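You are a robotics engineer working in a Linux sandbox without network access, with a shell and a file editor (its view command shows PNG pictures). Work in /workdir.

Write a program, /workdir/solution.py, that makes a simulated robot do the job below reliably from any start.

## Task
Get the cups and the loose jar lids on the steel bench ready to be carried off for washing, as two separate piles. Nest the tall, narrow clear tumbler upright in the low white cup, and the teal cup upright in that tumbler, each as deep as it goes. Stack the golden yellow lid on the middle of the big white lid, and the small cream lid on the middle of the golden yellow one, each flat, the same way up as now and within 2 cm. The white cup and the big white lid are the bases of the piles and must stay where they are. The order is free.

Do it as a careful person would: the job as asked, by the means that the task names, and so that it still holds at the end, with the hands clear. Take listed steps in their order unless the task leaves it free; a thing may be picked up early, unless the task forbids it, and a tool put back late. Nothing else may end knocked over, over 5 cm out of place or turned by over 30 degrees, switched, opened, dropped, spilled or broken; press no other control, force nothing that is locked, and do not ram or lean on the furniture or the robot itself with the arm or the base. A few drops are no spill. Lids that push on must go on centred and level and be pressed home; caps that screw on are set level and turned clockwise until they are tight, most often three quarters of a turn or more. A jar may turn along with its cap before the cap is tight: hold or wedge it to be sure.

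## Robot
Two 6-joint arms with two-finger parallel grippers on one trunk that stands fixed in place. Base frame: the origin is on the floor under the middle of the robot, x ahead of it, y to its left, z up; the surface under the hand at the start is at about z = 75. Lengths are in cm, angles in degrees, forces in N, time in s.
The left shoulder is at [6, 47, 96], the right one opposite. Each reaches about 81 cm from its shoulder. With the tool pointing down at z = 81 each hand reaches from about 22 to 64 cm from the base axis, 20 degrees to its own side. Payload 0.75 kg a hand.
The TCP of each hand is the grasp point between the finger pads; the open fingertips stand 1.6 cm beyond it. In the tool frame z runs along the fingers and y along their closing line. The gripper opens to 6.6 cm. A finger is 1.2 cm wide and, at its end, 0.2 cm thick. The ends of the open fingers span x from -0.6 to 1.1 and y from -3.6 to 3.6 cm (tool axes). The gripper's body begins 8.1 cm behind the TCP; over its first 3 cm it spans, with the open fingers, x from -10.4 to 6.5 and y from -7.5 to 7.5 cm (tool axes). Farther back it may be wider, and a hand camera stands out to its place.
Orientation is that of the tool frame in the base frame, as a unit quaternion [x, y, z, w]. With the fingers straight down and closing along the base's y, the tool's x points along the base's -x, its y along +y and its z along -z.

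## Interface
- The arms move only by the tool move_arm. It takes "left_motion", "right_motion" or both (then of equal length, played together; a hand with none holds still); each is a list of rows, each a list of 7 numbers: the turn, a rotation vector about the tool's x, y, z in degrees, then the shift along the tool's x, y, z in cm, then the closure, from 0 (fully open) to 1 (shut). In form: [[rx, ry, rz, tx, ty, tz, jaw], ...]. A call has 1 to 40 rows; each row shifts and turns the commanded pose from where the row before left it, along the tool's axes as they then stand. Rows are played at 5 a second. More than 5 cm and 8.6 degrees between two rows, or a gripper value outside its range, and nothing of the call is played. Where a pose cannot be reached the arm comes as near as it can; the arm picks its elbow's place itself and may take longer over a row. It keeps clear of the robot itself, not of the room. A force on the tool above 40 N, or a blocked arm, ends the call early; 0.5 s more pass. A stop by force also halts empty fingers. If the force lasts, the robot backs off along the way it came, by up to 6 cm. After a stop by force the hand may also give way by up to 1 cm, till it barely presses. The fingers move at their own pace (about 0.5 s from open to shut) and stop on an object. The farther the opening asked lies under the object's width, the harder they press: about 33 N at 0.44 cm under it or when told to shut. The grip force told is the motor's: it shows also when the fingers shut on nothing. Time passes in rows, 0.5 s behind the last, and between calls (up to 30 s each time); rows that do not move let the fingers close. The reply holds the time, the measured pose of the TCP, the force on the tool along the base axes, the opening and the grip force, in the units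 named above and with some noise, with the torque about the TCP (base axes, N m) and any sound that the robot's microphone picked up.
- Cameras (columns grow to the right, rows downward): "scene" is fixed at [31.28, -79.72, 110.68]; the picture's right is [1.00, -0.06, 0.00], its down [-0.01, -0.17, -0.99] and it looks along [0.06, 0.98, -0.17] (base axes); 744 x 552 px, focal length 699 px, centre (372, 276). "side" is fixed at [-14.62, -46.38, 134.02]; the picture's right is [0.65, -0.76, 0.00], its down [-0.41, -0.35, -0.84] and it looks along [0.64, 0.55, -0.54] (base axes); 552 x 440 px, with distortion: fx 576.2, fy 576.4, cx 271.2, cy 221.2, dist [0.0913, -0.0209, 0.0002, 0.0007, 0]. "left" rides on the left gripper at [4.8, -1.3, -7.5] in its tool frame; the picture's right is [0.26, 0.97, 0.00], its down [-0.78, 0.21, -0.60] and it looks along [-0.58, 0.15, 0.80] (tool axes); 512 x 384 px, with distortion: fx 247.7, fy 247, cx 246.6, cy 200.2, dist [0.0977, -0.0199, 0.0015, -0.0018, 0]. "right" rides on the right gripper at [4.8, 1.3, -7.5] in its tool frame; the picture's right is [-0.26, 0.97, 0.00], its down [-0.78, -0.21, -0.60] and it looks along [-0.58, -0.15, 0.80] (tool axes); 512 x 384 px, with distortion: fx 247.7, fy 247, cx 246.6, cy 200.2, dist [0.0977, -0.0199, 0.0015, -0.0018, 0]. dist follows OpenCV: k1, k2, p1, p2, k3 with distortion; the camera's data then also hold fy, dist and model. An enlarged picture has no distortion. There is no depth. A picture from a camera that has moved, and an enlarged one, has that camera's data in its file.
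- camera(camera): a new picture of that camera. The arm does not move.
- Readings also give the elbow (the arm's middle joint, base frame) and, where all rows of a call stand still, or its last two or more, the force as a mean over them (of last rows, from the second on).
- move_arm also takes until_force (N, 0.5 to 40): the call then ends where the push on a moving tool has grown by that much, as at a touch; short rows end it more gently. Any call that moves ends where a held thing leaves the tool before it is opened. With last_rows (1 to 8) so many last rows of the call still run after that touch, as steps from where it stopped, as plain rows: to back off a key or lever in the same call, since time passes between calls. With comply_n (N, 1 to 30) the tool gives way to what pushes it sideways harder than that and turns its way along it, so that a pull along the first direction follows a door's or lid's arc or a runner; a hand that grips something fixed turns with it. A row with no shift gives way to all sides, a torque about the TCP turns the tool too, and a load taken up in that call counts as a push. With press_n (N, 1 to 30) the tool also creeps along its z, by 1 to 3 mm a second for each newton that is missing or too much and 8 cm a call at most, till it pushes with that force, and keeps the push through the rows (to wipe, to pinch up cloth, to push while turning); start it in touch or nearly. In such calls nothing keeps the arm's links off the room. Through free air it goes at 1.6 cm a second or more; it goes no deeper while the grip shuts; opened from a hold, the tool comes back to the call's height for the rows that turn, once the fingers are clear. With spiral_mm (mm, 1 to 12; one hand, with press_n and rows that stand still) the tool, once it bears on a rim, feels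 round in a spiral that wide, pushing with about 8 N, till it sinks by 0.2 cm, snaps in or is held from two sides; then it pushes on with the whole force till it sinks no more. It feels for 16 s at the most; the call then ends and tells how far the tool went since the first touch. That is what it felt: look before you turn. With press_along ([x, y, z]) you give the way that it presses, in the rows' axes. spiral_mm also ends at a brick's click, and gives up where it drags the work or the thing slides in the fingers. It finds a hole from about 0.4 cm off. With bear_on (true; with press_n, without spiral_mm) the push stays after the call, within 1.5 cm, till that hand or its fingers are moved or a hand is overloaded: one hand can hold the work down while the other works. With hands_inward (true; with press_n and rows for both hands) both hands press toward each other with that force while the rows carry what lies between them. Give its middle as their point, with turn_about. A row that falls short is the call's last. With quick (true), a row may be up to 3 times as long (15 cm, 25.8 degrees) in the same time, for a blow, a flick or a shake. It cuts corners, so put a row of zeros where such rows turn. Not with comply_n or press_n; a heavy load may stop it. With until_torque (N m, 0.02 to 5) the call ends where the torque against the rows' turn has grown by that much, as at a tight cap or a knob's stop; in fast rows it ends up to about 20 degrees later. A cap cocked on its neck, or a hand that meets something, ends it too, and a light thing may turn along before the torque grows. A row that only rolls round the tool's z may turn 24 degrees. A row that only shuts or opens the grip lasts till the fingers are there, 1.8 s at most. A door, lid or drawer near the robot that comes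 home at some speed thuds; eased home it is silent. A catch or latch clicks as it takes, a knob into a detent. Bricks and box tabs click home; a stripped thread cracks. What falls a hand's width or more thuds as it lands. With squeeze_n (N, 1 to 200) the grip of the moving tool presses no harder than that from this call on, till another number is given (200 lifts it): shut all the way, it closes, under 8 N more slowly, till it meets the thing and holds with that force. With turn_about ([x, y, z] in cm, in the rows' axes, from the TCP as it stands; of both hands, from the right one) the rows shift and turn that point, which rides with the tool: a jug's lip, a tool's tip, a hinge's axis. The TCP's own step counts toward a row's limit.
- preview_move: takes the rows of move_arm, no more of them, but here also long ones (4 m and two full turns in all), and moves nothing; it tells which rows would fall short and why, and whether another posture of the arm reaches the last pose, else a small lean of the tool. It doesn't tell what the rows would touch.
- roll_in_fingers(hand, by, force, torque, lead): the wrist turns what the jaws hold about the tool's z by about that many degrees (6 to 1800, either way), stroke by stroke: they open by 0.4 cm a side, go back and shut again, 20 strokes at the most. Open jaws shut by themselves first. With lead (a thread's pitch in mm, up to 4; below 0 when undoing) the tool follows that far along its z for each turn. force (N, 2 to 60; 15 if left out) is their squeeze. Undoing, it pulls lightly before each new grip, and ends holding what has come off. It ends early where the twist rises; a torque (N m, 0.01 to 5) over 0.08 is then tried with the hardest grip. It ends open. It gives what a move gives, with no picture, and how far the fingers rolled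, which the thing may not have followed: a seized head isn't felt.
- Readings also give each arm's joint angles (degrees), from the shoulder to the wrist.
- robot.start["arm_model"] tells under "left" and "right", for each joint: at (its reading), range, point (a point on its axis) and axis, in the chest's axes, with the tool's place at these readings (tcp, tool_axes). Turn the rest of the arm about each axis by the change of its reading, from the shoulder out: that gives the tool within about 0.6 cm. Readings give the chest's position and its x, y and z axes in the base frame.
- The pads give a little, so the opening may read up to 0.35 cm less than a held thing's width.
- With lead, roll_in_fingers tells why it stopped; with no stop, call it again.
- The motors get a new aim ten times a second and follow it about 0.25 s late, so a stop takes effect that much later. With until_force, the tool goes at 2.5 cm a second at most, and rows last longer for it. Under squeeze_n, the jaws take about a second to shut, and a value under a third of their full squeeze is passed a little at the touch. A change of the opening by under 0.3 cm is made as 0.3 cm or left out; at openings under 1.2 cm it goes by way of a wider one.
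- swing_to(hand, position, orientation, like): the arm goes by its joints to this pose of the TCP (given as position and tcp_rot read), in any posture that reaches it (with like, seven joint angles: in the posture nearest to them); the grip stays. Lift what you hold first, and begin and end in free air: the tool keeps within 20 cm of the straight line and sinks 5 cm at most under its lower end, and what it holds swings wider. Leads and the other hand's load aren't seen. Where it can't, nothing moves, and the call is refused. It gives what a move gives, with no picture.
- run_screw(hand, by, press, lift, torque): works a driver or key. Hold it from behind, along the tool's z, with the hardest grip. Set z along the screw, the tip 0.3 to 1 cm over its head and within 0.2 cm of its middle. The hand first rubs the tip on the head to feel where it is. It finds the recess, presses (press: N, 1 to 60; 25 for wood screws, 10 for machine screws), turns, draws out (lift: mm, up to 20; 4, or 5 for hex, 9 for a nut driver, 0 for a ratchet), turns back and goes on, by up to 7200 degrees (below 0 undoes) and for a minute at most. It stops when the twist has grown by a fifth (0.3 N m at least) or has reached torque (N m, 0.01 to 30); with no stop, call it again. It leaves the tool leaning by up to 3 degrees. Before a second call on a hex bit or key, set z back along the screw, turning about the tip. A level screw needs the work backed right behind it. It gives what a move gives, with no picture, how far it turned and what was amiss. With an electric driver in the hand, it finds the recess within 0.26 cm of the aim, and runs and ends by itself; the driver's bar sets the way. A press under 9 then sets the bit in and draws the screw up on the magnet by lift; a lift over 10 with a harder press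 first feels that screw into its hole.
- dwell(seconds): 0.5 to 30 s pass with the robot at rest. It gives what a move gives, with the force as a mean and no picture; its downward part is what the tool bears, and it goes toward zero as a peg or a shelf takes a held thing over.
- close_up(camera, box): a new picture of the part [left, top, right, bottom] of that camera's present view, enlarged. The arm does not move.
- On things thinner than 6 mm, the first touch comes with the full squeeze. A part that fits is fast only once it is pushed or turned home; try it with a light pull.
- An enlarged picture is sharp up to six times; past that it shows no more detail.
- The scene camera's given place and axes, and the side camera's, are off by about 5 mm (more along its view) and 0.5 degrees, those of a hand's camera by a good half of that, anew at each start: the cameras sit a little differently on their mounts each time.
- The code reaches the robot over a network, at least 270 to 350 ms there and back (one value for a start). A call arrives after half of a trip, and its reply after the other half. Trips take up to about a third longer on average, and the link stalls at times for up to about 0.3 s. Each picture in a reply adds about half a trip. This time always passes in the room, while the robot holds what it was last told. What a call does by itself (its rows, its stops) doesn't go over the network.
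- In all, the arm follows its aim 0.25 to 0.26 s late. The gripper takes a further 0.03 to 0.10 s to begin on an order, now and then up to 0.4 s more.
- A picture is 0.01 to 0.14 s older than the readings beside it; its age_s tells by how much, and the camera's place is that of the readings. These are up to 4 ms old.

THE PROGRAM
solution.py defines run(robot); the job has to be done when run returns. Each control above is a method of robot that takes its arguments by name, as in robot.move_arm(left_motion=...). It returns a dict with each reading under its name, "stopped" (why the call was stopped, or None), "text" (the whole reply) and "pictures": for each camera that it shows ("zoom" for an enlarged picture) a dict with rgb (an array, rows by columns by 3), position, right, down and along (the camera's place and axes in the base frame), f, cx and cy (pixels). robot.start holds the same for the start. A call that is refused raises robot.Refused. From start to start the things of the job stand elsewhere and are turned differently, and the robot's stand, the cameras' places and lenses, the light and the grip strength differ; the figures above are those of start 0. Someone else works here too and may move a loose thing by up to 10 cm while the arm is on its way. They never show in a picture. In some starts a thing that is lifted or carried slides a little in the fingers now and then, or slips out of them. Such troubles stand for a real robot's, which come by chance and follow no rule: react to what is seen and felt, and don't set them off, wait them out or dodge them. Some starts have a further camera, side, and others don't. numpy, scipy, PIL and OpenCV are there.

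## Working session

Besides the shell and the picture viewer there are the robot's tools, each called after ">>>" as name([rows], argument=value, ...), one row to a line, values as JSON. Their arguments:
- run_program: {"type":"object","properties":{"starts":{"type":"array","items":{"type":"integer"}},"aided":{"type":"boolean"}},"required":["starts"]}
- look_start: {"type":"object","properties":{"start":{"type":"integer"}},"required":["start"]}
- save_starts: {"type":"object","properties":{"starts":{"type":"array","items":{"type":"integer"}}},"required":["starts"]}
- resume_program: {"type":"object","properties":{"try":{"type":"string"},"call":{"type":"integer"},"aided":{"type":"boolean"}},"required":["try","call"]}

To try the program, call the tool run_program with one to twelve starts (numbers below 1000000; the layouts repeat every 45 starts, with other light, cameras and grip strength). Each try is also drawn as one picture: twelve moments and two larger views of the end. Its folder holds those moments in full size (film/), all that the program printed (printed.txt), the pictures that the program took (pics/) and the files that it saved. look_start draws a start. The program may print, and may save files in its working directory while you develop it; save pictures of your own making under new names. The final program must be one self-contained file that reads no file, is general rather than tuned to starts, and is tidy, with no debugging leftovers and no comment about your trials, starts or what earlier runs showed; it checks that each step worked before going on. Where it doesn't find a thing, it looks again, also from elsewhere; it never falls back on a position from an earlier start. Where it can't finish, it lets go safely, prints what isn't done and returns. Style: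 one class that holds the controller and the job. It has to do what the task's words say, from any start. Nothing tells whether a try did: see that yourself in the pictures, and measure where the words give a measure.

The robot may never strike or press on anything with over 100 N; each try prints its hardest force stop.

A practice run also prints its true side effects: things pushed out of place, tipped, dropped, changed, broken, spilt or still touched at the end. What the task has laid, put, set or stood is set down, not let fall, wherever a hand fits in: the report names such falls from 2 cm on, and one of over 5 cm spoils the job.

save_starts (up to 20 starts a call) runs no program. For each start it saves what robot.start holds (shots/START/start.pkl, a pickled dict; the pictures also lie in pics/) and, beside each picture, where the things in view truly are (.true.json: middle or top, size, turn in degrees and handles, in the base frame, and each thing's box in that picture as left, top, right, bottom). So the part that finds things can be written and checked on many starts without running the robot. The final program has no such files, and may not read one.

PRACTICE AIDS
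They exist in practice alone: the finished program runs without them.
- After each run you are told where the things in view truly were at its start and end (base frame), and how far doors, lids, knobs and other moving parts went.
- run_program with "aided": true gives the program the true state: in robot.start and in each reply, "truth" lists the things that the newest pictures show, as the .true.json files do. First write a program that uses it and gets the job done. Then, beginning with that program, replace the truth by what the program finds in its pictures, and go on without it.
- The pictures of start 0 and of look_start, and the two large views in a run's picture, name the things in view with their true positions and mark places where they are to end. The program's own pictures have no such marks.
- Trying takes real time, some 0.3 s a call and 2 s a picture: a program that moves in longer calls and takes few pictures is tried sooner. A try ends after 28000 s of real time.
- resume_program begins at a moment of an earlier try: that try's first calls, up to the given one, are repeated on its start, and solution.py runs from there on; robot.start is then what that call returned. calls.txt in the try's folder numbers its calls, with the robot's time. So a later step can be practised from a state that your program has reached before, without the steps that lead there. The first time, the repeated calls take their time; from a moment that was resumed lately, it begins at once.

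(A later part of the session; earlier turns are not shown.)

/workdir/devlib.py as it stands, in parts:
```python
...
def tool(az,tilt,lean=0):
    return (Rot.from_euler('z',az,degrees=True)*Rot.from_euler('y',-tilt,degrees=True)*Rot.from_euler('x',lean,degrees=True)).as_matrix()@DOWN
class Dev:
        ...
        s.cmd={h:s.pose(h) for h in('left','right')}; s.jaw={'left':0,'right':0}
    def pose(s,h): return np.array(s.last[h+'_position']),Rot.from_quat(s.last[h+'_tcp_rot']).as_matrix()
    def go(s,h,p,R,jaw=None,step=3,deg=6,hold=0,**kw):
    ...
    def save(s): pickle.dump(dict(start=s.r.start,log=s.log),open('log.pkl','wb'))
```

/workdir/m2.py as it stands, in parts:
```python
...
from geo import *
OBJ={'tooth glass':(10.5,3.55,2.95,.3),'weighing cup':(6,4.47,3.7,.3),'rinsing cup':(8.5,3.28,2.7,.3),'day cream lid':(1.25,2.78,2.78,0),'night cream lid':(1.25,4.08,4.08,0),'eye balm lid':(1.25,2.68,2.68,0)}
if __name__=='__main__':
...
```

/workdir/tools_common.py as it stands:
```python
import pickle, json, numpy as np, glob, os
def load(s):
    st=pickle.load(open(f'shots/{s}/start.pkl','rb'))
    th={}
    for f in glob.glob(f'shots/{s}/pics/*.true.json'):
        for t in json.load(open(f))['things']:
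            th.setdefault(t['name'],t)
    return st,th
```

View /workdir/view/a.png

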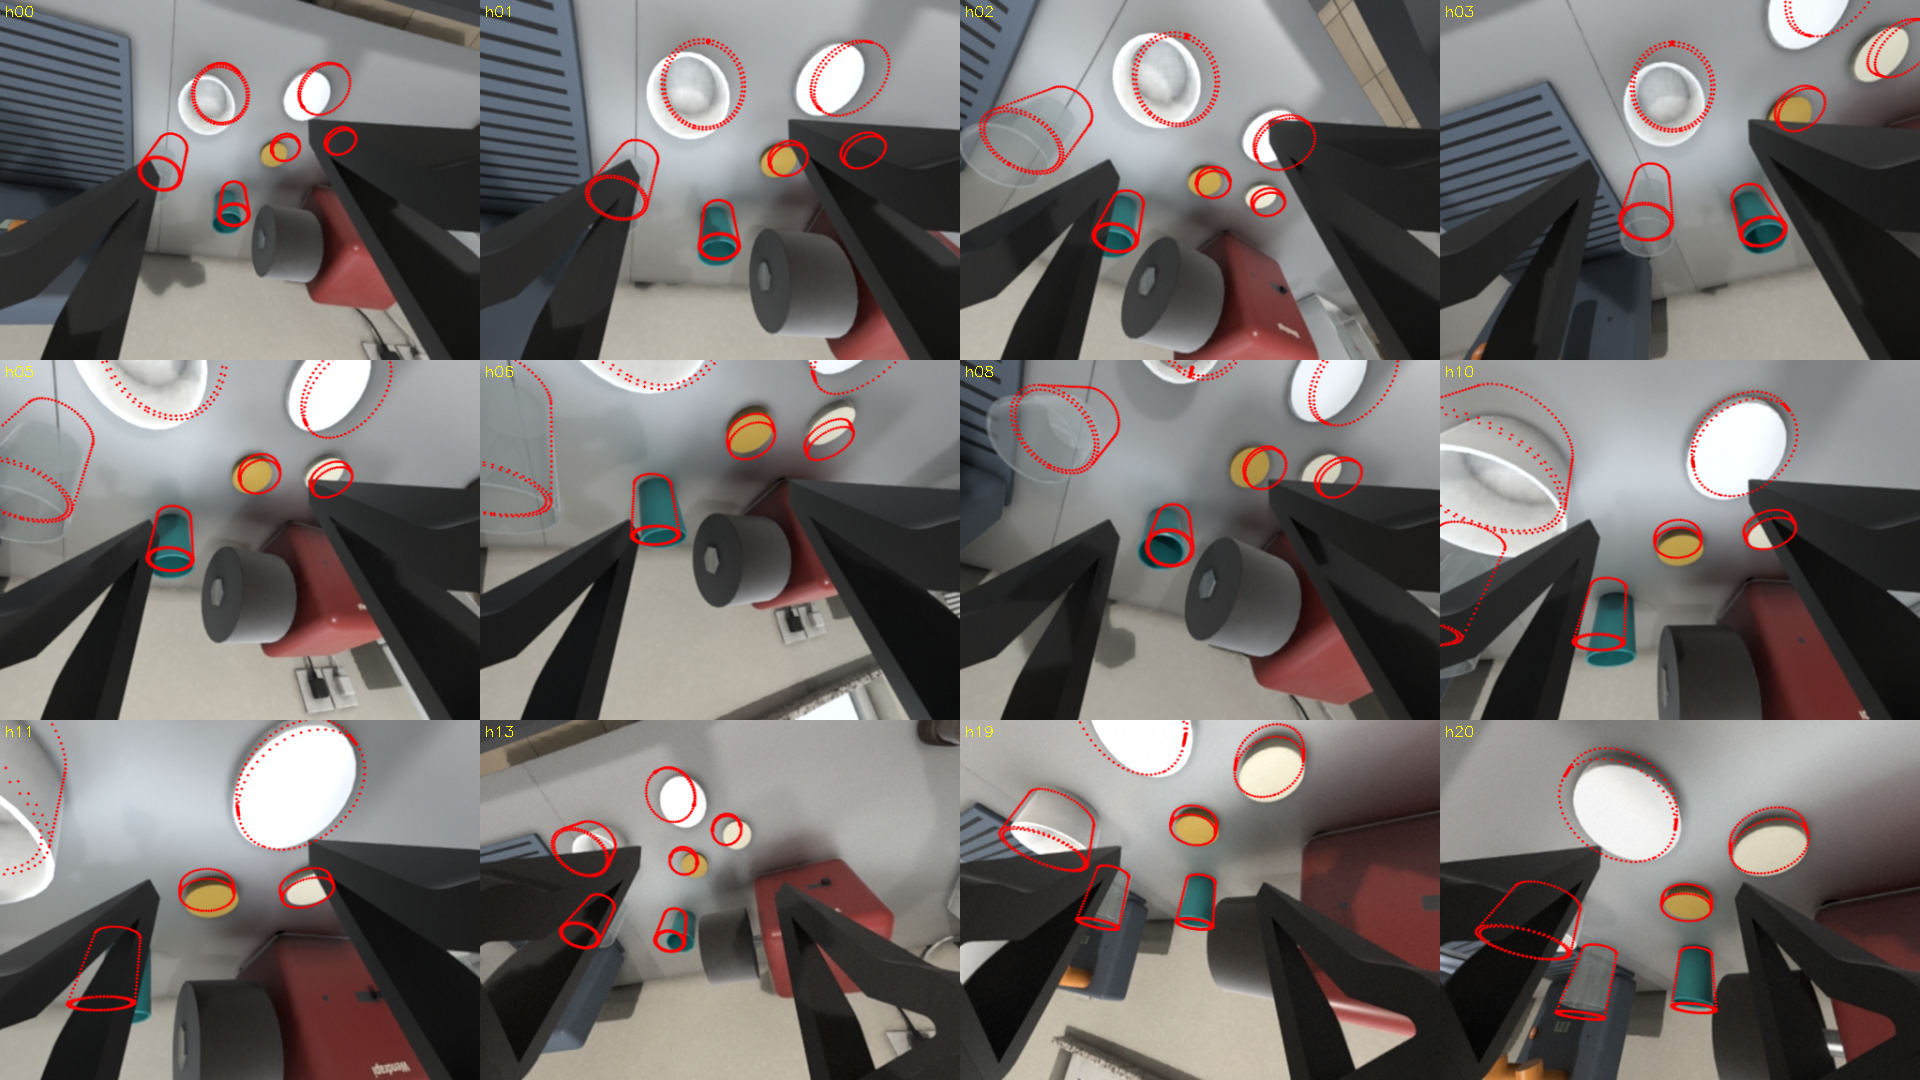

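```bash
cd /workdir; mkdir -p src; cat > src/p0_head.py <<'E'
"""Nest three cups and stack three jar lids on a bench.

Things are found by fitting their outlines to the pictures. A hand closes in on
a thing by its own camera, and a held cup is lined up with its target as the
other hand and the fixed cameras see the two together.
"""
from collections import namedtuple
from types import SimpleNamespace

import cv2
import numpy as np
from scipy.spatial.transform import Rotation

BENCH = 75.0
UP = np.array([0.0, 0.0, 1.0])

Shape = namedtuple("Shape", "name height r_top r_foot wall")
WHITE_CUP = Shape("white cup", 6.0, 4.47, 3.68, 0.3)
TUMBLER = Shape("clear tumbler", 10.5, 3.57, 2.94, 0.3)
TEAL_CUP = Shape("teal cup", 8.5, 3.28, 2.69, 0.3)
WHITE_LID = Shape("white lid", 1.25, 4.07, 4.08, 0.0)
GOLD_LID = Shape("golden lid", 1.25, 2.77, 2.78, 0.0)
CREAM_LID = Shape("cream lid", 1.25, 2.67, 2.68, 0.0)
THINGS = (TEAL_CUP, GOLD_LID, WHITE_CUP, WHITE_LID, CREAM_LID, TUMBLER)


# ---------------------------------------------------------------- geometry

def norm(v):
    return np.linalg.norm(v, axis=-1)


def unit(v):
    return v / (norm(v)[..., None] + 1e-9)


def turn(rotvec):
    return Rotation.from_rotvec(rotvec).as_matrix()


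def turn_between(a, b):
    """The shortest rotation that takes direction a to direction b."""
    axis = np.cross(a, b)
    return turn(unit(axis) * np.arctan2(norm(axis), a @ b))


def angle_between(a, b):
    return np.degrees(np.arctan2(norm(np.cross(a, b)), a @ b))
E
cat > src/p1_vision.py <<'E'


# ------------------------------------------------------------------ vision

def make_view(picture, camera):
    """A picture with its camera model; pixel centres lie at whole numbers."""
    return SimpleNamespace(
        camera=camera,
        image=np.asarray(picture["rgb"], np.float32),
        eye=np.array(picture["position"], float),
        axes=np.array([picture["right"], picture["down"], picture["along"]], float),
        focal=np.array([picture["f"], picture.get("fy", picture["f"])], float),
        centre=np.array([picture["cx"], picture["cy"]], float) - 0.5,
        dist=np.array(picture.get("dist", np.zeros(5)), float))


def shrunk(view, factor):
    if factor >= 0.9:
        return view
    small = SimpleNamespace(**vars(view))
    small.image = cv2.resize(view.image, None, fx=factor, fy=factor, interpolation=cv2.INTER_AREA)
    small.focal = view.focal * factor
    small.centre = (view.centre + 0.5) * factor - 0.5
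    return small


def project(view, points):
    q = (points - view.eye) @ view.axes.T
    depth = np.maximum(q[..., 2], 0.1)
    x, y = np.clip(q[..., 0] / depth, -30, 30), np.clip(q[..., 1] / depth, -30, 30)
    if view.dist.any():
        k1, k2, p1, p2 = view.dist[:4]
        r2 = np.minimum(x * x + y * y, 2.5)
        gain = 1 + k1 * r2 + k2 * r2 * r2
        x, y = (x * gain + 2 * p1 * x * y + p2 * (r2 + 2 * x * x),
                y * gain + 2 * p2 * x * y + p1 * (r2 + 2 * y * y))
    return np.stack([x, y], -1) * view.focal + view.centre


def rays(view, pixels):
    matrix = np.array([[view.focal[0], 0, view.centre[0]], [0, view.focal[1], view.centre[1]], [0, 0, 1]])
    flat = cv2.undistortPoints(np.asarray(pixels, float).reshape(-1, 1, 2), matrix, view.dist)[:, 0]
    return unit(np.c_[flat, np.ones(len(flat))] @ view.axes)


def in_picture(view, pixels, margin=2):
    rows, columns = view.image.shape[:2]
    return ((pixels >= margin) & (pixels <= [columns - 1 - margin, rows - 1 - margin])).all(-1)


def sample(image, pixels):
    flat = pixels.reshape(len(pixels), -1, 2).astype(np.float32)
    values = cv2.remap(image, flat, None, cv2.INTER_LINEAR, borderMode=cv2.BORDER_REPLICATE)
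    return values.reshape(pixels.shape[:-1] + image.shape[2:])


def pixels_per_cm(view, point):
    return view.focal[0] / max((point - view.eye) @ view.axes[2], 5.0)


def outline(shape, foot, axis, eye, pieces, inner=True):
    """The edges that a camera at `eye` sees of a thing, cut into short pieces.

    Returns each piece's middle and its vector; `foot` may hold many places.
    """
    foot = foot[..., None, :]
    to_eye = eye - foot
    above = to_eye @ axis
    level = to_eye - above[..., None] * axis
    front = unit(level)
    side = np.cross(axis, front)
    taper = (shape.r_top - shape.r_foot) / shape.height
    half = np.arccos(np.clip((shape.r_foot + taper * above) / (norm(level) + 1e-6), -1, 1))

    def spoke(angle):
        return np.cos(angle)[..., None] * front + np.sin(angle)[..., None] * side

    def arc(radius, height, half_angle, count):
        angle = half_angle * (2 * (np.arange(count) + 0.5) / count - 1)
        length = radius * 2 * half_angle[..., None] / count
        return foot + radius * spoke(angle) + height * axis, length * spoke(angle + np.pi / 2)

    def flank(sign, count):
        bottom = foot + shape.r_foot * spoke(sign * half)
        up = shape.height * (axis + taper * spoke(sign * half))
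        share = ((np.arange(count) + 0.5) / count)[:, None]
        return bottom + share * up, -sign * up / count * (half > 0.05)[..., None] + 0 * share

    whole = np.full_like(half, np.pi)
    count = max(1, round(pieces * shape.height / (2 * np.pi * shape.r_top)))
    parts = [arc(shape.r_top, shape.height, whole, pieces),
             arc(shape.r_foot, 0.0, half, pieces // 2), flank(1, count), flank(-1, count)]
    if shape.wall and inner:
        parts.append(arc(shape.r_top - shape.wall, shape.height, whole, pieces))
    return np.concatenate([p[0] for p in parts], -2), np.concatenate([p[1] for p in parts], -2)


def noise_level(image):
    grey = image.mean(2)
    return max(0.7, 1.5 * float(np.median(np.abs(grey - cv2.blur(grey, (3, 3))))))


def edge_maps(view, bins=8):
    """For each direction, how clearly an edge runs across it near each pixel (0 to 1)."""
    smooth = cv2.GaussianBlur(view.image, (0, 0), 0.8)
    gx = cv2.Sobel(smooth, -1, 1, 0, scale=0.125)
    gy = cv2.Sobel(smooth, -1, 0, 1, scale=0.125)
    xx, xy, yy = (gx * gx).mean(2), (gx * gy).mean(2), (gy * gy).mean(2)
    floor = 0.5 + 0.3 * noise_level(view.image)
    maps = []
    for angle in np.arange(bins) * np.pi / bins:
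        c, s = np.cos(angle), np.sin(angle)
        across = np.sqrt(np.maximum(c * c * xx + 2 * c * s * xy + s * s * yy, 0))
        along = np.sqrt(np.maximum(xx + yy - across ** 2, 0))
        clear = np.maximum(across - 1.5 * along, 0) / (across + floor)
        maps.append(cv2.GaussianBlur(clear.astype(np.float32), (0, 0), 0.8))
    return np.array(maps)


def candidates(view, shape, near, radius, count):
    """The foot places, level with `near`, where the outline best meets edges of the picture."""
    view = shrunk(view, 8.0 / pixels_per_cm(view, near + shape.height * UP))
    maps = edge_maps(view)
    bins, rows, columns = maps.shape
    grid = np.mgrid[-9:columns + 9:1.6, -9:rows + 9:1.6].reshape(2, -1).T
    sight = rays(view, grid)
    reach = (near[2] + shape.height - view.eye[2]) / np.minimum(sight[:, 2], -1e-3)
    feet = view.eye + reach[:, None] * sight - shape.height * UP
    feet = feet[(reach > 0) & (np.abs(feet - near)[:, :2] < radius).all(1)]
    scores = np.zeros(len(feet))
    for first in range(0, len(feet), 4000):
        middle, vector = outline(shape, feet[first:first + 4000], UP, view.eye, 24, inner=False)
        pixel = project(view, middle)
        run = project(view, middle + 0.1 * vector) - pixel
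        weight = norm(run)
        direction = np.round(np.arctan2(run[..., 0], -run[..., 1]) * bins / np.pi).astype(int) % bins
        index = np.clip(np.round(pixel).astype(int), 0, [columns - 1, rows - 1])
        value = np.where(in_picture(view, pixel), maps[direction, index[..., 1], index[..., 0]], 0.15)
        scores[first:first + 4000] = (value * weight).sum(1) / weight.sum(1)
    found = []
    while len(found) < count and len(feet) and scores.max() > 0:
        found.append(feet[scores.argmax()])
        scores[norm(feet - found[-1]) < 1.2] = 0
    return found


def edge_evidence(view, shape, foot, axis, reach, hidden):
    """Edge strength across each visible piece of the outline, up to `reach` steps off it."""
    scale = pixels_per_cm(view, foot + shape.height * axis / 2)
    step = max(0.5, scale / 36)
    middle, vector = outline(shape, foot, axis, view.eye, 36)
    pixel = project(view, middle)
    run = project(view, middle + vector / 2) - project(view, middle - vector / 2)
    length = norm(run)
    keep = in_picture(view, pixel, 3) & (length > 0.5) & ~hidden(view, middle)
    seen = length[keep].sum() / length.sum()
    if keep.sum() < 12:
        return None
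    middle, pixel, run, length = middle[keep], pixel[keep], run[keep], length[keep]
    normal = unit(run[:, ::-1] * [1, -1])
    offsets = np.arange(-reach - 1, reach + 2) * step
    along = np.linspace(-0.45, 0.45, 7)
    spots = (pixel[:, None, None] + along[:, None, None] * run[:, None, None]
             + offsets[:, None] * normal[:, None, None])
    profile = sample(cv2.GaussianBlur(view.image, (0, 0), max(0.5, 0.7 * step)), spots).mean(1)
    slope = norm(profile[:, 2:] - profile[:, :-2]) * (0.5 / step if step < 1 else 0.5)
    pull = np.stack([((project(view, middle + 0.01 * e) - pixel) * normal).sum(1) for e in np.eye(3)], 1)
    pull /= 0.01 * step
    lever = np.cross(middle - foot - shape.height * axis / 2, pull)
    return SimpleNamespace(slope=slope, jacobian=np.c_[pull, lever[:, :2]], seen=seen,
                           weight=length / length.mean(), step_cm=step / scale, pixel=pixel)


def edge_peaks(slope, floor):
    """Per piece, the offsets of its strongest edges and how much each counts (0 to 1)."""
    left, mid, right = slope[:, :-2], slope[:, 1:-1], slope[:, 2:]
    height = np.where((mid > left) & (mid >= right), mid, 0)
    offset = np.arange(mid.shape[1]) - (mid.shape[1] - 1) / 2
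    offset = offset + 0.5 * (left - right) / np.minimum(left - 2 * mid + right, -1e-6) * (height > 0)
    ground = floor + np.percentile(slope, 30, axis=1)[:, None]
    worth = height ** 2 / (height ** 2 + (1.5 * ground) ** 2)
    worth *= (height / (height.max(1, keepdims=True) + 1e-6)) ** 0.15
    best = np.argsort(-worth, axis=1)[:, :4]
    return np.take_along_axis(offset, best, 1), np.take_along_axis(worth, best, 1)


def fit_outline(view, shape, foot, axis, spread, hidden):
    """Fit a thing's place and tilt to the picture's edges, starting from a near guess.

    `spread` says how far off the guess may be: sideways (cm), in height (cm), in tilt (degrees).
    """
    prior = np.diag(1 / np.array([spread[0], spread[0], spread[1], *np.radians([spread[2]] * 2)]) ** 2)
    random = np.random.default_rng(0)
    floor = 0.25 + 0.25 * noise_level(view.image)
    moved = np.zeros(5)
    for reach, draws in ((22, 500), (10, 200), (10, 0)):
        edges = edge_evidence(view, shape, foot, axis, reach, hidden)
        if edges is None:
            return None
        jac, weight = edges.jacobian, edges.weight
        offset, worth = edge_peaks(edges.slope, floor)

        def match(changes, width):
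            miss = (changes @ jac.T)[..., None] - offset
            return worth * np.exp(-0.5 * (miss / width) ** 2)

        def merit(changes, width):
            strain = np.einsum("ki,ij,kj->k", moved + changes, prior, moved + changes)
            return (match(changes, width).max(-1) * weight).mean(-1) - 0.004 * strain

        changes = np.zeros((1, 5))
        if draws:
            chance = (worth ** 2 * weight[:, None]).ravel() + 1e-9
            picks = random.choice(chance.size, (draws, 6), p=chance / chance.sum())
            rows, wanted = jac[picks // offset.shape[1]], offset.ravel()[picks]
            drawn = np.linalg.solve(np.einsum("kni,knj->kij", rows, rows) + prior,
                                    (np.einsum("kni,kn->ki", rows, wanted) - prior @ moved)[..., None])
            drawn = drawn[..., 0]
            changes = np.r_[changes, drawn[np.argsort(-merit(drawn, 2.0))[:12]]]
        for width in (2.0, 2.0, 1.5, 1.5, 1.2, 1.2):
            fits = match(changes, width)
            wanted = offset[np.arange(len(jac)), fits.argmax(-1)]
            trust = fits.max(-1) * weight / 3
            information = np.einsum("kn,ni,nj->kij", trust, jac, jac) + prior
            changes = np.linalg.solve(information, ((trust * wanted) @ jac - prior @ moved)[..., None])[..., 0]
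        merits = merit(changes, 1.2)
        change = changes[merits.argmax()]
        moved += change
        middle = foot + shape.height * axis / 2 + change[:3]
        axis = turn([*change[3:], 0]) @ axis
        foot = middle - shape.height * axis / 2
    return SimpleNamespace(shape=shape, view=view, foot=foot, axis=axis, top=foot + shape.height * axis,
                           support=merits.max(), seen=edges.seen)
E
cat > build.py <<'E'
import glob
open('main.py','w').write(''.join(open(f).read() for f in sorted(glob.glob('src/p*.py'))))
E
python3 build.py
cat > viz.py <<'E'
import cv2, numpy as np, main as M
NAME={'tooth glass':M.TUMBLER,'weighing cup':M.WHITE_CUP,'rinsing cup':M.TEAL_CUP,'day cream lid':M.GOLD_LID,'night cream lid':M.WHITE_LID,'eye balm lid':M.CREAM_LID}
def bgr(view): return np.clip(view.image[...,::-1],0,255).astype(np.uint8).copy()
def draw(im,view,shape,foot,axis,col=(0,0,255),k=1):
    m,v=M.outline(shape,np.array(foot,float),axis,view.eye,36)
    for u,l in zip(M.project(view,m),M.norm(v)):
        if l>1e-3 and np.abs(u).max()<1e4: cv2.circle(im,tuple(np.round(((u+.5)*k-.5)*16).astype(int)),14,col,-1,cv2.LINE_AA,4)
    return im
def grid(ims,cols,w,out):
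    h=w*3//4; o=[]
    for im in ims:
        lab=''
        if isinstance(im,tuple): im,lab=im
        s=min(w/im.shape[1],h/im.shape[0])
        im=cv2.resize(im,None,fx=s,fy=s,interpolation=cv2.INTER_AREA if s<1 else cv2.INTER_CUBIC)[:h,:w]
        im=np.pad(im,((0,h-im.shape[0]),(0,w-im.shape[1]),(0,0))).copy()
        cv2.putText(im,lab,(4,14),0,0.45,(0,0,0),3); cv2.putText(im,lab,(4,14),0,0.45,(0,255,255),1); o.append(im)
    while len(o)%cols: o.append(np.zeros((h,w,3),np.uint8))
    cv2.imwrite(out,np.vstack([np.hstack(o[i:i+cols]) for i in range(0,len(o),cols)]))
E
cat > t_fixed.py <<'E'
import time, pickle
from tools_common import *
from viz import *
none=lambda v,p: np.zeros(len(p),bool)
res=[]
t0=time.time()
for s in range(30):
    st,th=load(s)
    for c in ('scene','side'):
        v=M.make_view(st['pictures'][c],c); line=f'{s} {c:5s}'
        for n,sh in NAME.items():
            true=np.array(th[n]['centre'][:2]+[75.])
            cs=M.candidates(v,sh,np.array([46,-5,75.]),np.array([26,30]),6)
            fs=[M.fit_outline(v,sh,f,M.UP,(1,.4,.6),none) for f in cs]
            fs=[f for f in fs if f]
            good=[i for i,f in enumerate(fs) if np.linalg.norm((f.foot-true)[:2])<2.2]
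            bad=[f.support*min(1,f.seen+.2) for i,f in enumerate(fs) if i not in good]
            g=max([fs[i].support for i in good]) if good else 0
            line+=f' | {sh.name[:7]} r{good[0] if good else "-"} {g:.2f}/{max(bad+[0]):.2f}'
        print(line,flush=True)
print(time.time()-t0)
E
python3 t_fixed.py
```

```text
0 scene | clear t r0 0.83/0.56 | white c r0 0.79/0.53 | teal cu r0 0.81/0.43 | golden  r1 0.79/0.79 | white l r0 0.74/0.69 | cream l r0 0.90/0.82
0 side  | clear t r1 0.69/0.40 | white c r0 0.72/0.31 | teal cu r0 0.78/0.44 | golden  r0 0.88/0.76 | white l r0 0.79/0.45 | cream l r1 0.90/0.84
1 scene | clear t r0 0.81/0.37 | white c r0 0.77/0.36 | teal cu r0 0.78/0.45 | golden  r0 0.84/0.84 | white l r0 0.88/0.54 | cream l r1 0.90/0.77
1 side  | clear t r3 0.58/0.44 | white c r1 0.53/0.33 | teal cu r0 0.60/0.41 | golden  r0 0.84/0.62 | white l r0 0.70/0.36 | cream l r0 0.75/0.69
2 scene | clear t r0 0.70/0.51 | white c r0 0.74/0.59 | teal cu r0 0.76/0.50 | golden  r1 0.87/0.88 | white l r- 0.00/0.58 | cream l r0 0.91/0.79
2 side  | clear t r- 0.00/0.40 | white c r0 0.47/0.29 | teal cu r0 0.43/0.32 | golden  r1 0.81/0.61 | white l r1 0.70/0.51 | cream l r0 0.73/0.77
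3 scene | clear t r0 0.77/0.54 | white c r0 0.80/0.57 | teal cu r0 0.80/0.47 | golden  r2 0.65/0.81 | white l r0 0.76/0.66 | cream l r0 0.88/0.67
3 side  | clear t r5 0.65/0.36 | white c r0 0.60/0.39 | teal cu r0 0.73/0.35 | golden  r0 0.82/0.54 | white l r0 0.75/0.34 | cream l r1 0.80/0.74
4 scene | clear t r0 0.75/0.45 | white c r0 0.66/0.40 | teal cu r2 0.51/0.53 | golden  r0 0.93/0.71 | white l r0 0.90/0.54 | cream l r1 0.87/0.90
4 side  | clear t r0 0.58/0.39 | white c r0 0.53/0.31 | teal cu r0 0.59/0.37 | golden  r2 0.56/0.55 | white l r2 0.56/0.55 | cream l r0 0.76/0.59
5 scene | clear t r0 0.71/0.48 | white c r0 0.72/0.51 | teal cu r0 0.78/0.41 | golden  r1 0.90/0.88 | white l r0 0.84/0.67 | cream l r1 0.92/0.83
5 side  | clear t r1 0.51/0.41 | white c r0 0.62/0.29 | teal cu r0 0.68/0.35 | golden  r1 0.57/0.48 | white l r1 0.63/0.42 | cream l r1 0.61/0.51
6 scene | clear t r- 0.00/0.51 | white c r0 0.74/0.58 | teal cu r0 0.83/0.47 | golden  r0 0.92/0.75 | white l r0 0.93/0.55 | cream l r1 0.90/0.90
6 side  | clear t r0 0.69/0.42 | white c r0 0.63/0.33 | teal cu r0 0.79/0.37 | golden  r1 0.74/0.77 | white l r0 0.84/0.53 | cream l r0 0.85/0.62
7 scene | clear t r5 0.72/0.44 | white c r0 0.82/0.35 | teal cu r0 0.83/0.47 | golden  r0 0.89/0.77 | white l r0 0.94/0.49 | cream l r1 0.91/0.92
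7 side  | clear t r2 0.41/0.43 | white c r0 0.80/0.34 | teal cu r0 0.59/0.34 | golden  r0 0.86/0.77 | white l r0 0.85/0.47 | cream l r1 0.85/0.83
8 scene | clear t r0 0.78/0.44 | white c r0 0.74/0.34 | teal cu r0 0.84/0.47 | golden  r1 0.79/0.63 | white l r4 0.53/0.56 | cream l r0 0.84/0.86
8 side  | clear t r5 0.59/0.40 | white c r0 0.66/0.31 | teal cu r0 0.59/0.39 | golden  r2 0.80/0.65 | white l r0 0.73/0.44 | cream l r0 0.74/0.76
9 scene | clear t r0 0.77/0.60 | white c r0 0.79/0.60 | teal cu r0 0.75/0.53 | golden  r- 0.00/0.81 | white l r0 0.81/0.62 | cream l r0 0.91/0.53
9 side  | clear t r4 0.60/0.43 | white c r0 0.66/0.34 | teal cu r0 0.70/0.39 | golden  r1 0.85/0.65 | white l r2 0.81/0.42 | cream l r0 0.76/0.78
10 scene | clear t r0 0.81/0.56 | white c r0 0.83/0.50 | teal cu r0 0.77/0.52 | golden  r0 0.82/0.64 | white l r0 0.81/0.63 | cream l r0 0.81/0.90
10 side  | clear t r- 0.00/0.44 | white c r0 0.71/0.33 | teal cu r- 0.00/0.43 | golden  r0 0.84/0.59 | white l r0 0.83/0.53 | cream l r0 0.80/0.79
11 scene | clear t r0 0.78/0.40 | white c r0 0.82/0.41 | teal cu r0 0.87/0.45 | golden  r0 0.89/0.78 | white l r0 0.91/0.52 | cream l r1 0.92/0.84
11 side  | clear t r- 0.00/0.43 | white c r0 0.63/0.31 | teal cu r1 0.47/0.31 | golden  r1 0.73/0.44 | white l r2 0.71/0.48 | cream l r0 0.73/0.71
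12 scene | clear t r1 0.76/0.46 | white c r0 0.60/0.38 | teal cu r0 0.76/0.39 | golden  r0 0.90/0.60 | white l r0 0.87/0.65 | cream l r1 0.66/0.86
12 side  | clear t r0 0.66/0.47 | white c r0 0.63/0.32 | teal cu r0 0.70/0.41 | golden  r0 0.75/0.54 | white l r0 0.73/0.47 | cream l r- 0.00/0.64
13 scene | clear t r0 0.75/0.45 | white c r0 0.76/0.55 | teal cu r0 0.55/0.47 | golden  r0 0.90/0.66 | white l r0 0.90/0.55 | cream l r1 0.82/0.90
13 side  | clear t r2 0.61/0.42 | white c r0 0.74/0.37 | teal cu r0 0.68/0.48 | golden  r0 0.85/0.69 | white l r0 0.62/0.46 | cream l r1 0.86/0.89
14 scene | clear t r0 0.77/0.53 | white c r0 0.74/0.64 | teal cu r0 0.66/0.57 | golden  r0 0.92/0.78 | white l r0 0.90/0.49 | cream l r0 0.91/0.91
14 side  | clear t r1 0.69/0.43 | white c r0 0.70/0.28 | teal cu r0 0.74/0.34 | golden  r0 0.81/0.68 | white l r0 0.80/0.43 | cream l r1 0.81/0.78
15 scene | clear t r0 0.71/0.50 | white c r0 0.71/0.56 | teal cu r2 0.61/0.49 | golden  r0 0.91/0.78 | white l r0 0.88/0.56 | cream l r1 0.88/0.92
15 side  | clear t r0 0.69/0.39 | white c r0 0.71/0.39 | teal cu r0 0.70/0.47 | golden  r0 0.86/0.68 | white l r0 0.67/0.52 | cream l r1 0.86/0.88
16 scene | clear t r5 0.69/0.71 | white c r- 0.00/0.71 | teal cu r0 0.80/0.45 | golden  r0 0.86/0.78 | white l r0 0.85/0.62 | cream l r1 0.89/0.86
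16 side  | clear t r1 0.69/0.41 | white c r0 0.65/0.38 | teal cu r0 0.59/0.48 | golden  r0 0.83/0.62 | white l r0 0.75/0.48 | cream l r1 0.78/0.78
17 scene | clear t r0 0.81/0.43 | white c r0 0.72/0.48 | teal cu r0 0.82/0.53 | golden  r0 0.89/0.74 | white l r0 0.89/0.49 | cream l r1 0.91/0.91
17 side  | clear t r1 0.63/0.42 | white c r0 0.67/0.27 | teal cu r0 0.72/0.36 | golden  r0 0.81/0.61 | white l r0 0.81/0.43 | cream l r0 0.74/0.76
18 scene | clear t r1 0.77/0.41 | white c r0 0.77/0.32 | teal cu r0 0.85/0.48 | golden  r1 0.74/0.77 | white l r0 0.83/0.50 | cream l r0 0.85/0.69
18 side  | clear t r0 0.67/0.47 | white c r0 0.53/0.39 | teal cu r0 0.77/0.48 | golden  r1 0.62/0.73 | white l r0 0.62/0.62 | cream l r0 0.78/0.55
19 scene | clear t r0 0.69/0.50 | white c r0 0.82/0.43 | teal cu r0 0.76/0.54 | golden  r1 0.52/0.74 | white l r0 0.85/0.55 | cream l r0 0.88/0.65
19 side  | clear t r1 0.64/0.45 | white c r0 0.60/0.27 | teal cu r- 0.00/0.46 | golden  r0 0.82/0.64 | white l r0 0.73/0.42 | cream l r0 0.76/0.70
20 scene | clear t r0 0.74/0.43 | white c r0 0.69/0.54 | teal cu r0 0.78/0.50 | golden  r0 0.90/0.77 | white l r0 0.90/0.52 | cream l r0 0.90/0.84
20 side  | clear t r- 0.00/0.44 | white c r0 0.60/0.31 | teal cu r0 0.65/0.43 | golden  r0 0.81/0.55 | white l r0 0.81/0.48 | cream l r1 0.76/0.80
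21 scene | clear t r0 0.81/0.47 | white c r0 0.79/0.34 | teal cu r0 0.82/0.43 | golden  r0 0.92/0.86 | white l r0 0.88/0.53 | cream l r1 0.90/0.81
21 side  | clear t r3 0.72/0.41 | white c r0 0.71/0.27 | teal cu r0 0.75/0.44 | golden  r0 0.80/0.58 | white l r1 0.76/0.45 | cream l r1 0.74/0.73
22 scene | clear t r- 0.00/0.47 | white c r0 0.75/0.42 | teal cu r0 0.77/0.58 | golden  r0 0.90/0.51 | white l r0 0.90/0.70 | cream l r1 0.59/0.90
22 side  | clear t r1 0.50/0.42 | white c r0 0.67/0.27 | teal cu r0 0.64/0.38 | golden  r0 0.81/0.65 | white l r0 0.78/0.41 | cream l r1 0.80/0.75
23 scene | clear t r0 0.69/0.47 | white c r0 0.65/0.56 | teal cu r0 0.78/0.51 | golden  r0 0.89/0.66 | white l r0 0.78/0.56 | cream l r1 0.67/0.80
23 side  | clear t r- 0.00/0.48 | white c r0 0.55/0.29 | teal cu r0 0.66/0.38 | golden  r1 0.83/0.66 | white l r0 0.72/0.44 | cream l r0 0.77/0.73
24 scene | clear t r1 0.71/0.46 | white c r0 0.73/0.39 | teal cu r0 0.83/0.36 | golden  r0 0.89/0.79 | white l r0 0.86/0.52 | cream l r1 0.92/0.83
24 side  | clear t r2 0.72/0.44 | white c r0 0.68/0.33 | teal cu r0 0.73/0.44 | golden  r- 0.00/0.68 | white l r0 0.69/0.45 | cream l r0 0.78/0.46
25 scene | clear t r0 0.74/0.42 | white c r0 0.65/0.31 | teal cu r0 0.79/0.46 | golden  r0 0.90/0.83 | white l r0 0.83/0.51 | cream l r1 0.88/0.83
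25 side  | clear t r1 0.71/0.39 | white c r0 0.66/0.28 | teal cu r0 0.60/0.42 | golden  r0 0.58/0.45 | white l r0 0.69/0.44 | cream l r1 0.57/0.49
26 scene | clear t r- 0.00/0.47 | white c r0 0.72/0.33 | teal cu r- 0.00/0.43 | golden  r0 0.90/0.71 | white l r0 0.86/0.52 | cream l r1 0.86/0.88
26 side  | clear t r0 0.63/0.45 | white c r1 0.45/0.33 | teal cu r0 0.63/0.42 | golden  r0 0.76/0.59 | white l r0 0.85/0.35 | cream l r1 0.77/0.77
27 scene | clear t r0 0.56/0.41 | white c r0 0.72/0.41 | teal cu r0 0.77/0.44 | golden  r0 0.92/0.74 | white l r0 0.91/0.53 | cream l r0 0.90/0.87
27 side  | clear t r1 0.51/0.45 | white c r0 0.58/0.34 | teal cu r0 0.61/0.40 | golden  r1 0.68/0.49 | white l r0 0.68/0.45 | cream l r0 0.70/0.64
28 scene | clear t r0 0.69/0.53 | white c r0 0.56/0.65 | teal cu r0 0.72/0.64 | golden  r- 0.00/0.90 | white l r- 0.00/0.54 | cream l r- 0.00/0.92
28 side  | clear t r1 0.55/0.44 | white c r1 0.45/0.29 | teal cu r5 0.39/0.40 | golden  r0 0.77/0.55 | white l r0 0.71/0.39 | cream l r0 0.75/0.77
29 scene | clear t r0 0.71/0.52 | white c r0 0.70/0.32 | teal cu r0 0.67/0.59 | golden  r0 0.88/0.49 | white l r0 0.87/0.47 | cream l r- 0.00/0.88
29 side  | clear t r0 0.64/0.42 | white c r0 0.71/0.32 | teal cu r0 0.67/0.43 | golden  r0 0.83/0.69 | white l r0 0.75/0.39 | cream l r1 0.73/0.71
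291.92531418800354
```

```bash
cd /workdir; cat > t_kin.py <<'E'
import sys,pickle
from viz import *
from scipy.optimize import least_squares
from scipy.spatial.transform import Rotation as Rot
def dark(v,p):
    m=cv2.dilate((v.image.max(2)<60).astype(np.uint8),np.ones((7,7),np.uint8))
    return M.sample(m,M.project(v,p))>0 if False else M.sample(m,M.project(v,p)[:,None])[:,0]>0
def campose(v,tr,skip=()):
    obs=[]
    for n,sh in NAME.items():
        if n in skip or n not in tr: continue
        true=np.array(tr[n]['centre'][:2]+[tr[n]['foot_top_z'][0]])
        if not M.in_picture(v,M.project(v,true+sh.height*M.UP),-10): continue
        fs=[M.fit_outline(v,sh,f,M.UP,(2,1.5,4),dark) for f in M.candidates(v,sh,true,np.array([4.5,4.5]),3)]
        fs=[f for f in fs if f and f.seen>.55 and f.support>.5]
        if fs: obs.append((max(fs,key=lambda f:f.support),true))
    if len(obs)<3: return None
    def res(x):
        R=M.turn(x[3:]); o=[]
        for f,t in obs:
            c=(f.foot+f.top)/2; d=R@(c-v.eye); e=v.eye+x[:3]+d-(t+f.shape.height/2*M.UP); u=M.unit(d)
            o+=[*((e-u*(e@u))/.08),e@u/(.02*M.norm(d))]
        return np.r_[o,x[:3]/2]
    r=least_squares(res,np.zeros(6),loss='soft_l1')
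    return r.x,obs,np.sqrt(2*r.cost/len(r.fun))
if __name__=='__main__':
  for run in sys.argv[1:]:
    L=pickle.load(open(run+'/log.pkl','rb')); tr={t['name']:t for t in L['start']['truth']}
    for e in L['log']:
        h=e['cam']; v=M.make_view(e['pic'],h); o=campose(v,tr)
        if o is None: continue
        x,obs,rms=o; R=Rot.from_quat(e['last'][h+'_tcp_rot']).as_matrix(); p=np.array(e['last'][h+'_position'])
        dp=v.eye+x[:3]+M.turn(x[3:])@(p-v.eye)-p
        q=e['last'][h+'_joint angles']; a=np.radians(q[0])*(1 if h=='right' else -1); A=M.turn([0,0,a])
        np.set_printoptions(precision=1,suppress=True,linewidth=200)
        print(h[0],len(obs),f'{rms:.1f}','q',np.round(np.array(q)[[0,1,3,4,5,6]]).astype(int),'dp(arm)',A.T@dp,'dr(arm)',np.degrees(A.T@x[3:]),'dr(tool)',np.degrees(R.T@x[3:]))
E
python3 t_kin.py runs/004_start0 runs/004_start3
```

```text
r 4 0.4 q [ 53   9  66   0 104  24] dp(arm) [-0.2  0.6 -0. ] dr(arm) [ 4.  -1.  -1.4] dr(tool) [-4.1  0.7  1.5]
r 4 0.3 q [49 13 84  0 83 19] dp(arm) [-0.1  0.6  0. ] dr(arm) [ 4.1 -1.  -2.9] dr(tool) [-4.2  0.4  3. ]
r 5 0.2 q [ 49  13  84   0  83 -11] dp(arm) [-0.2  0.5 -0.1] dr(arm) [ 4.2 -1.  -2.9] dr(tool) [-4.  -1.8  2.9]
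r 5 0.3 q [49 13 84  0 83 49] dp(arm) [-0.3  0.5 -0.2] dr(arm) [ 4.1 -1.4 -2.8] dr(tool) [-3.8  2.2  2.8]
r 5 0.5 q [57 16 80  0 84 12] dp(arm) [0.  1.  0.2] dr(arm) [ 3.4 -0.5 -3.1] dr(tool) [-3.4  0.2  3.1]
r 5 0.2 q [52  9 98 -3 55  8] dp(arm) [-0.1  0.3  0. ] dr(arm) [ 4.4 -1.1 -3.5] dr(tool) [-3.2 -0.6  4.7]
r 4 0.2 q [ 49   3 117  -5  26   7] dp(arm) [-0.1 -0.3  0.1] dr(arm) [ 4.4 -1.1 -4.2] dr(tool) [-1.4 -0.8  6. ]
r 3 0.2 q [48 15 84 -1 61  3] dp(arm) [-0.2  0.3  0.1] dr(arm) [ 4.4 -1.2 -3.1] dr(tool) [-3.1 -1.   4.4]
r 4 0.2 q [43 35 46  0 99 -2] dp(arm) [-0.2  0.3 -0.1] dr(arm) [ 4.2 -0.9 -1.8] dr(tool) [-4.2 -1.   1.8]
r 4 0.2 q [60 29 73  0 80 30] dp(arm) [-0.2  0.4 -0. ] dr(arm) [ 4.4 -1.  -3.2] dr(tool) [-4.4  1.4  3.1]
r 4 0.2 q [ 64  24  92 -11  54  39] dp(arm) [-0.1  0.3 -0.2] dr(arm) [ 4.  -1.2 -4.2] dr(tool) [-2.9  1.4  5. ]
r 3 0.2 q [ 62  26  96 -12  39  30] dp(arm) [-0.1 -0.1  0. ] dr(arm) [ 4.3 -0.8 -4.3] dr(tool) [-2.5  0.9  5.5]
r 4 0.3 q [54  9 82  0 90 23] dp(arm) [-0.1  0.7  0. ] dr(arm) [ 4.2 -0.9 -2.6] dr(tool) [-4.2  0.9  2.5]
l 4 0.3 q [ 57  19  52   0 109  27] dp(arm) [-0.7 -0.8  0.7] dr(arm) [-2.  -1.5 -1.1] dr(tool) [ 2.5 -0.4  1.1]
l 4 0.3 q [53 20 72  0 87 23] dp(arm) [-0.6 -0.8  0.8] dr(arm) [-2.1 -1.4 -0.4] dr(tool) [ 2.5 -0.5  0.4]
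l 4 0.3 q [53 21 72  0 86 -7] dp(arm) [-0.7 -0.7  0.8] dr(arm) [-1.8 -1.3 -0.5] dr(tool) [ 1.6 -1.5  0.5]
l 3 0.2 q [53 21 72  0 87 53] dp(arm) [-0.3 -0.7  0.9] dr(arm) [-2.7 -1.3 -0.3] dr(tool) [2.6 1.4 0.2]
l 4 0.3 q [60 25 66  0 89 15] dp(arm) [-0.6 -0.7  0.8] dr(arm) [-2.3 -1.5 -0.4] dr(tool) [ 2.6 -0.8  0.4]
l 4 0.3 q [55 14 90 -4 57 11] dp(arm) [-0.7 -0.6  0.7] dr(arm) [-1.9 -1.2  0.2] dr(tool) [ 1.9 -0.9 -0.8]
l 4 0.3 q [ 58   7 118 -20  23  29] dp(arm) [-0.8 -0.5  0.4] dr(arm) [-1.5 -1.3  0.6] dr(tool) [ 1.2 -0.9 -1.5]
l 4 0.2 q [ 58  20 107  -5  33  11] dp(arm) [-0.7 -0.4  0.6] dr(arm) [-1.6 -1.2  0.8] dr(tool) [ 1.3 -1.  -1.4]
l 3 0.2 q [54  9 83  0 90 23] dp(arm) [-0.5 -0.8  0.8] dr(arm) [-2.3 -1.4 -0.3] dr(tool) [ 2.6 -0.3  0.3]
r 5 0.1 q [ 53   9  66   0 104  24] dp(arm) [-0.2 -0.1  0.2] dr(arm) [ 0.6 -0.1  1.1] dr(tool) [-0.6  0.2 -1.1]
r 4 0.2 q [ 49  13  84   0  83 -11] dp(arm) [-0.1 -0.1  0.3] dr(arm) [0.5 0.2 0.9] dr(tool) [-0.5  0.1 -0.9]
r 5 0.1 q [49 13 84  0 83 49] dp(arm) [-0.  -0.   0.3] dr(arm) [0.7 0.3 0.9] dr(tool) [-0.2  0.7 -0.9]
r 4 0.2 q [57 16 79  0 84 12] dp(arm) [-0.1 -0.2  0.3] dr(arm) [0.7 0.2 1. ] dr(tool) [-0.6  0.4 -1. ]
r 3 0.1 q [52  9 98 -3 55  8] dp(arm) [-0.3 -0.2  0.2] dr(arm) [0.3 0.2 0.8] dr(tool) [-0.5  0.2 -0.7]
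r 4 0.2 q [ 49   3 117  -5  27   7] dp(arm) [-0.2 -0.2  0.2] dr(arm) [-0.1  0.5  0.5] dr(tool) [-0.2  0.5 -0.5]
r 4 0.2 q [48 15 84 -1 61  3] dp(arm) [-0.  -0.2  0.3] dr(arm) [0.4 0.7 0.7] dr(tool) [-0.6  0.8 -0.5]
r 5 0.3 q [ 43  35  45   0 100  -2] dp(arm) [-0.1  0.1  0.5] dr(arm) [0.1 0.3 0.9] dr(tool) [-0.1  0.3 -0.9]
r 3 0.1 q [60 28 74  0 80 30] dp(arm) [-0.3 -0.3  0.3] dr(arm) [ 1.1 -0.3  1. ] dr(tool) [-1.1  0.3 -1. ]
r 4 0.1 q [54  9 83  0 90 23] dp(arm) [-0.   0.   0.4] dr(arm) [0.5 0.4 0.9] dr(tool) [-0.2  0.5 -1. ]
l 4 0.3 q [ 57  19  52   0 109  27] dp(arm) [ 0.5 -0.1  0.4] dr(arm) [ 1.6 -1.7  4.2] dr(tool) [-0.7 -2.3 -4.2]
l 3 0.3 q [53 20 72  0 87 23] dp(arm) [ 0.4 -0.2  0.4] dr(arm) [ 1.5 -1.7  3.3] dr(tool) [-0.8 -2.2 -3.3]
l 5 0.4 q [53 21 72  0 87 -7] dp(arm) [ 0.3 -0.3  0.3] dr(arm) [ 2.  -2.1  3.4] dr(tool) [-2.2 -1.8 -3.4]
l 5 0.3 q [60 25 65  0 89 16] dp(arm) [ 0.3 -0.   0.5] dr(arm) [ 1.1 -2.2  3.4] dr(tool) [-0.5 -2.4 -3.4]
l 5 0.5 q [55 14 90 -4 57 12] dp(arm) [ 0.4 -0.8  0.6] dr(arm) [ 1.1 -1.8  2.6] dr(tool) [-1.5 -1.9 -2.2]
l 5 0.4 q [ 58   7 118 -21  23  30] dp(arm) [ 0.3 -1.3  0.5] dr(arm) [-0.7 -2.6  1.1] dr(tool) [ 0.5 -2.3 -1.6]
l 5 1.1 q [ 58  20 107  -5  33  11] dp(arm) [ 0.3 -1.2  0.1] dr(arm) [ 1.2 -3.3  2.7] dr(tool) [-1.7 -3.5 -2.2]
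l 3 0.2 q [53  9 83  0 90 23] dp(arm) [0.2 0.2 0.3] dr(arm) [ 1.4 -2.2  3.2] dr(tool) [-0.4 -2.5 -3.3]
```

```bash
cd /workdir; cat > t_kin2.py <<'E'
import sys,pickle,os
from t_kin import *
np.set_printoptions(precision=2,suppress=True,linewidth=200)
J=[0,1,3,4,5,6]
def fk(m,q):
    R=np.eye(3); t=np.zeros(3)
    for j,a in zip(J,q):
        S=M.turn(M.unit(np.array(m['axis'][j]))*np.radians(a-m['at'][j])); c=np.array(m['point'][j])
        t=t+R@(c-S@c); R=R@S
    return R@np.array(m['tcp'])+t+[0,0,96],R@np.array(m['tool_axes']).T
for run in sys.argv[1:]:
    L=pickle.load(open(run+'/log.pkl','rb')); tr={t['name']:t for t in L['start']['truth']}
    cache=run+'/obs.pkl'
    if not os.path.exists(cache):
        D=[]
        for e in L['log']:
            v=M.make_view(e['pic'],e['cam']); o=campose(v,tr)
            if o is not None and o[2]<.6:
                v.image=None; D.append((e['cam'],e['last'],v,o[1]))
        pickle.dump(D,open(cache,'wb'))
    D=pickle.load(open(cache,'rb'))
    for h in ('right','left'):
        m=L['start']['arm_model'][h]; E=[d for d in D if d[0]==h]
        print(h,'fk-vs-read',np.max([np.abs(fk(m,np.array(d[1][h+'_joint angles'])[J])[0]-d[1][h+'_position']) for d in E],0), np.max([np.abs(Rot.from_matrix(fk(m,np.array(d[1][h+'_joint angles'])[J])[1]@Rot.from_quat(d[1][h+'_tcp_rot']).as_matrix().T).as_rotvec(degrees=True)) for d in E],0))
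        def res(x,split=False):
            o=[]
            for _,l,v,obs in E:
                q=np.array(l[h+'_joint angles'])[J]; p0,R0=fk(m,q); p1,R1=fk(m,q+x[:6])
                eye=p1+R1@(R0.T@(v.eye-p0)+x[6:9]); R=R1@M.turn(np.radians(x[9:12]))@R0.T
                for f,t in obs:
                    c=(f.foot+f.top)/2; d=R@(c-v.eye); e=eye+d-(t+f.shape.height/2*M.UP); u=M.unit(d)
                    o.append([*((e-u*(e@u))/.1),e@u/(.02*M.norm(d))])
            if split: return np.array(o)
            return np.r_[np.ravel(o),x[:6]/3,x[6:9]/.3,x[9:12]/.3]
        r=least_squares(res,np.zeros(12),loss='soft_l1'); o=res(r.x,True)
        print(run,h,'dq',r.x[:6],'he',r.x[6:9],r.x[9:],'lat rms/max cm',np.sqrt((o[:,:3]**2).sum(1).mean()).round(2)*.1,(M.norm(o[:,:3]).max()*.1).round(2),'range %',(o[:,3].mean()*2).round(2),(o[:,3].std()*2).round(2))
        print('    sd',np.sqrt(np.diag(np.linalg.inv(r.jac.T@r.jac))))
E
python3 t_kin2.py runs/004_start0 runs/004_start3
```

```text
right fk-vs-read [0.03 0.05 0.07] [0.1  0.15 0.15]
runs/004_start0 right dq [-1.11 -0.46  0.09  4.11 -0.34  1.35] he [ 0.24 -0.01  0.35] [ 0.   -0.25  0.02] lat rms/max cm 0.07600000000000001 0.19 range % 0.53 1.27
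    sd [0.08 0.25 0.31 0.07 0.23 0.32 0.08 0.1  0.11 0.14 0.14 0.3 ]
left fk-vs-read [0.04 0.03 0.05] [0.15 0.09 0.1 ]
runs/004_start0 left dq [-0.24 -0.84  0.63  2.07 -0.88 -0.66] he [ 0.63 -0.1  -0.4 ] [ 0.11 -0.24  0.01] lat rms/max cm 0.05500000000000001 0.1 range % 0.58 0.82
    sd [0.09 0.32 0.38 0.07 0.25 0.32 0.12 0.13 0.15 0.18 0.18 0.3 ]
right fk-vs-read [0.04 0.05 0.04] [0.08 0.15 0.14]
runs/004_start3 right dq [-0.28 -0.21  0.33  0.45 -0.17 -1.23] he [ 0.09 -0.05 -0.28] [-0.05  0.1  -0.  ] lat rms/max cm 0.045000000000000005 0.13 range % 0.1 0.56
    sd [0.08 0.3  0.33 0.08 0.23 0.32 0.09 0.11 0.13 0.15 0.16 0.3 ]
left fk-vs-read [0.04 0.04 0.03] [0.03 0.08 0.07]
runs/004_start3 left dq [ 1.2  -0.39  0.31 -2.26 -1.84  4.69] he [ 0.26 -0.21 -0.13] [-0.11 -0.08 -0.01] lat rms/max cm 0.06899999999999999 0.21 range % 0.04 1.36
    sd [0.12 0.33 0.4  0.09 0.25 0.33 0.14 0.17 0.14 0.21 0.19 0.3 ]
```

```bash
cd /workdir; cat > solution.py <<'E'
import sys; sys.path.insert(0,'/workdir')
from devlib import *
import devlib
def run(robot):
    d=Dev(robot); rec=[]
    d.show=lambda h: rec.append((h,d.cmd[h],{k:v for k,v in d.last.items() if k not in('pictures','truth','text')}))
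    d.go('left',[25,35,110],tool(-20,0))
    if robot.start['pictures']['scene']['position'][0]>30:
      for az,jaw in [(0,0),(90,0),(90,.65),(90,1)]:
        d.go('right',[34,-22,88],tool(az,0),jaw=jaw,hold=3)
        r=robot.close_up(camera='scene',box=[210,20,560,420]); d.log.append(dict(pic=r['pictures']['zoom'],last=d.last))
        if jaw in(0,1):
            r=robot.close_up(camera='scene',box=[300,330,440,430]); d.log.append(dict(pic=r['pictures']['zoom'],last=d.last))
    rng=np.random.default_rng(1)
    for h,sg in (('right',1),('left',-1)):
      for base,az,t in [([33,-15,97],45,0),([45,-12,100],40,25),([33,-17,98],80,35)]:
        p=np.array(base,float)*[1,sg,1]
        if h=='left': p[2]+=5
        d.go(h,p,tool(az*sg,t),jaw=0)
        for i in range(14):
            s=rng.choice([.3,1,2.5]); 
            d.go(h,p+rng.uniform(-s,s,3),tool(az*sg+rng.uniform(-s,s)*2,t+rng.uniform(-s,s)*2,rng.uniform(-s,s)*2),hold=int(rng.choice([0,2])),step=rng.choice([.7,3]))
      d.go(h,[25,-35*sg,110],tool(20*sg,0))
    d.save(); pickle.dump(rec,open('rec.pkl','wb'))
E
```

```text
(no output)
```

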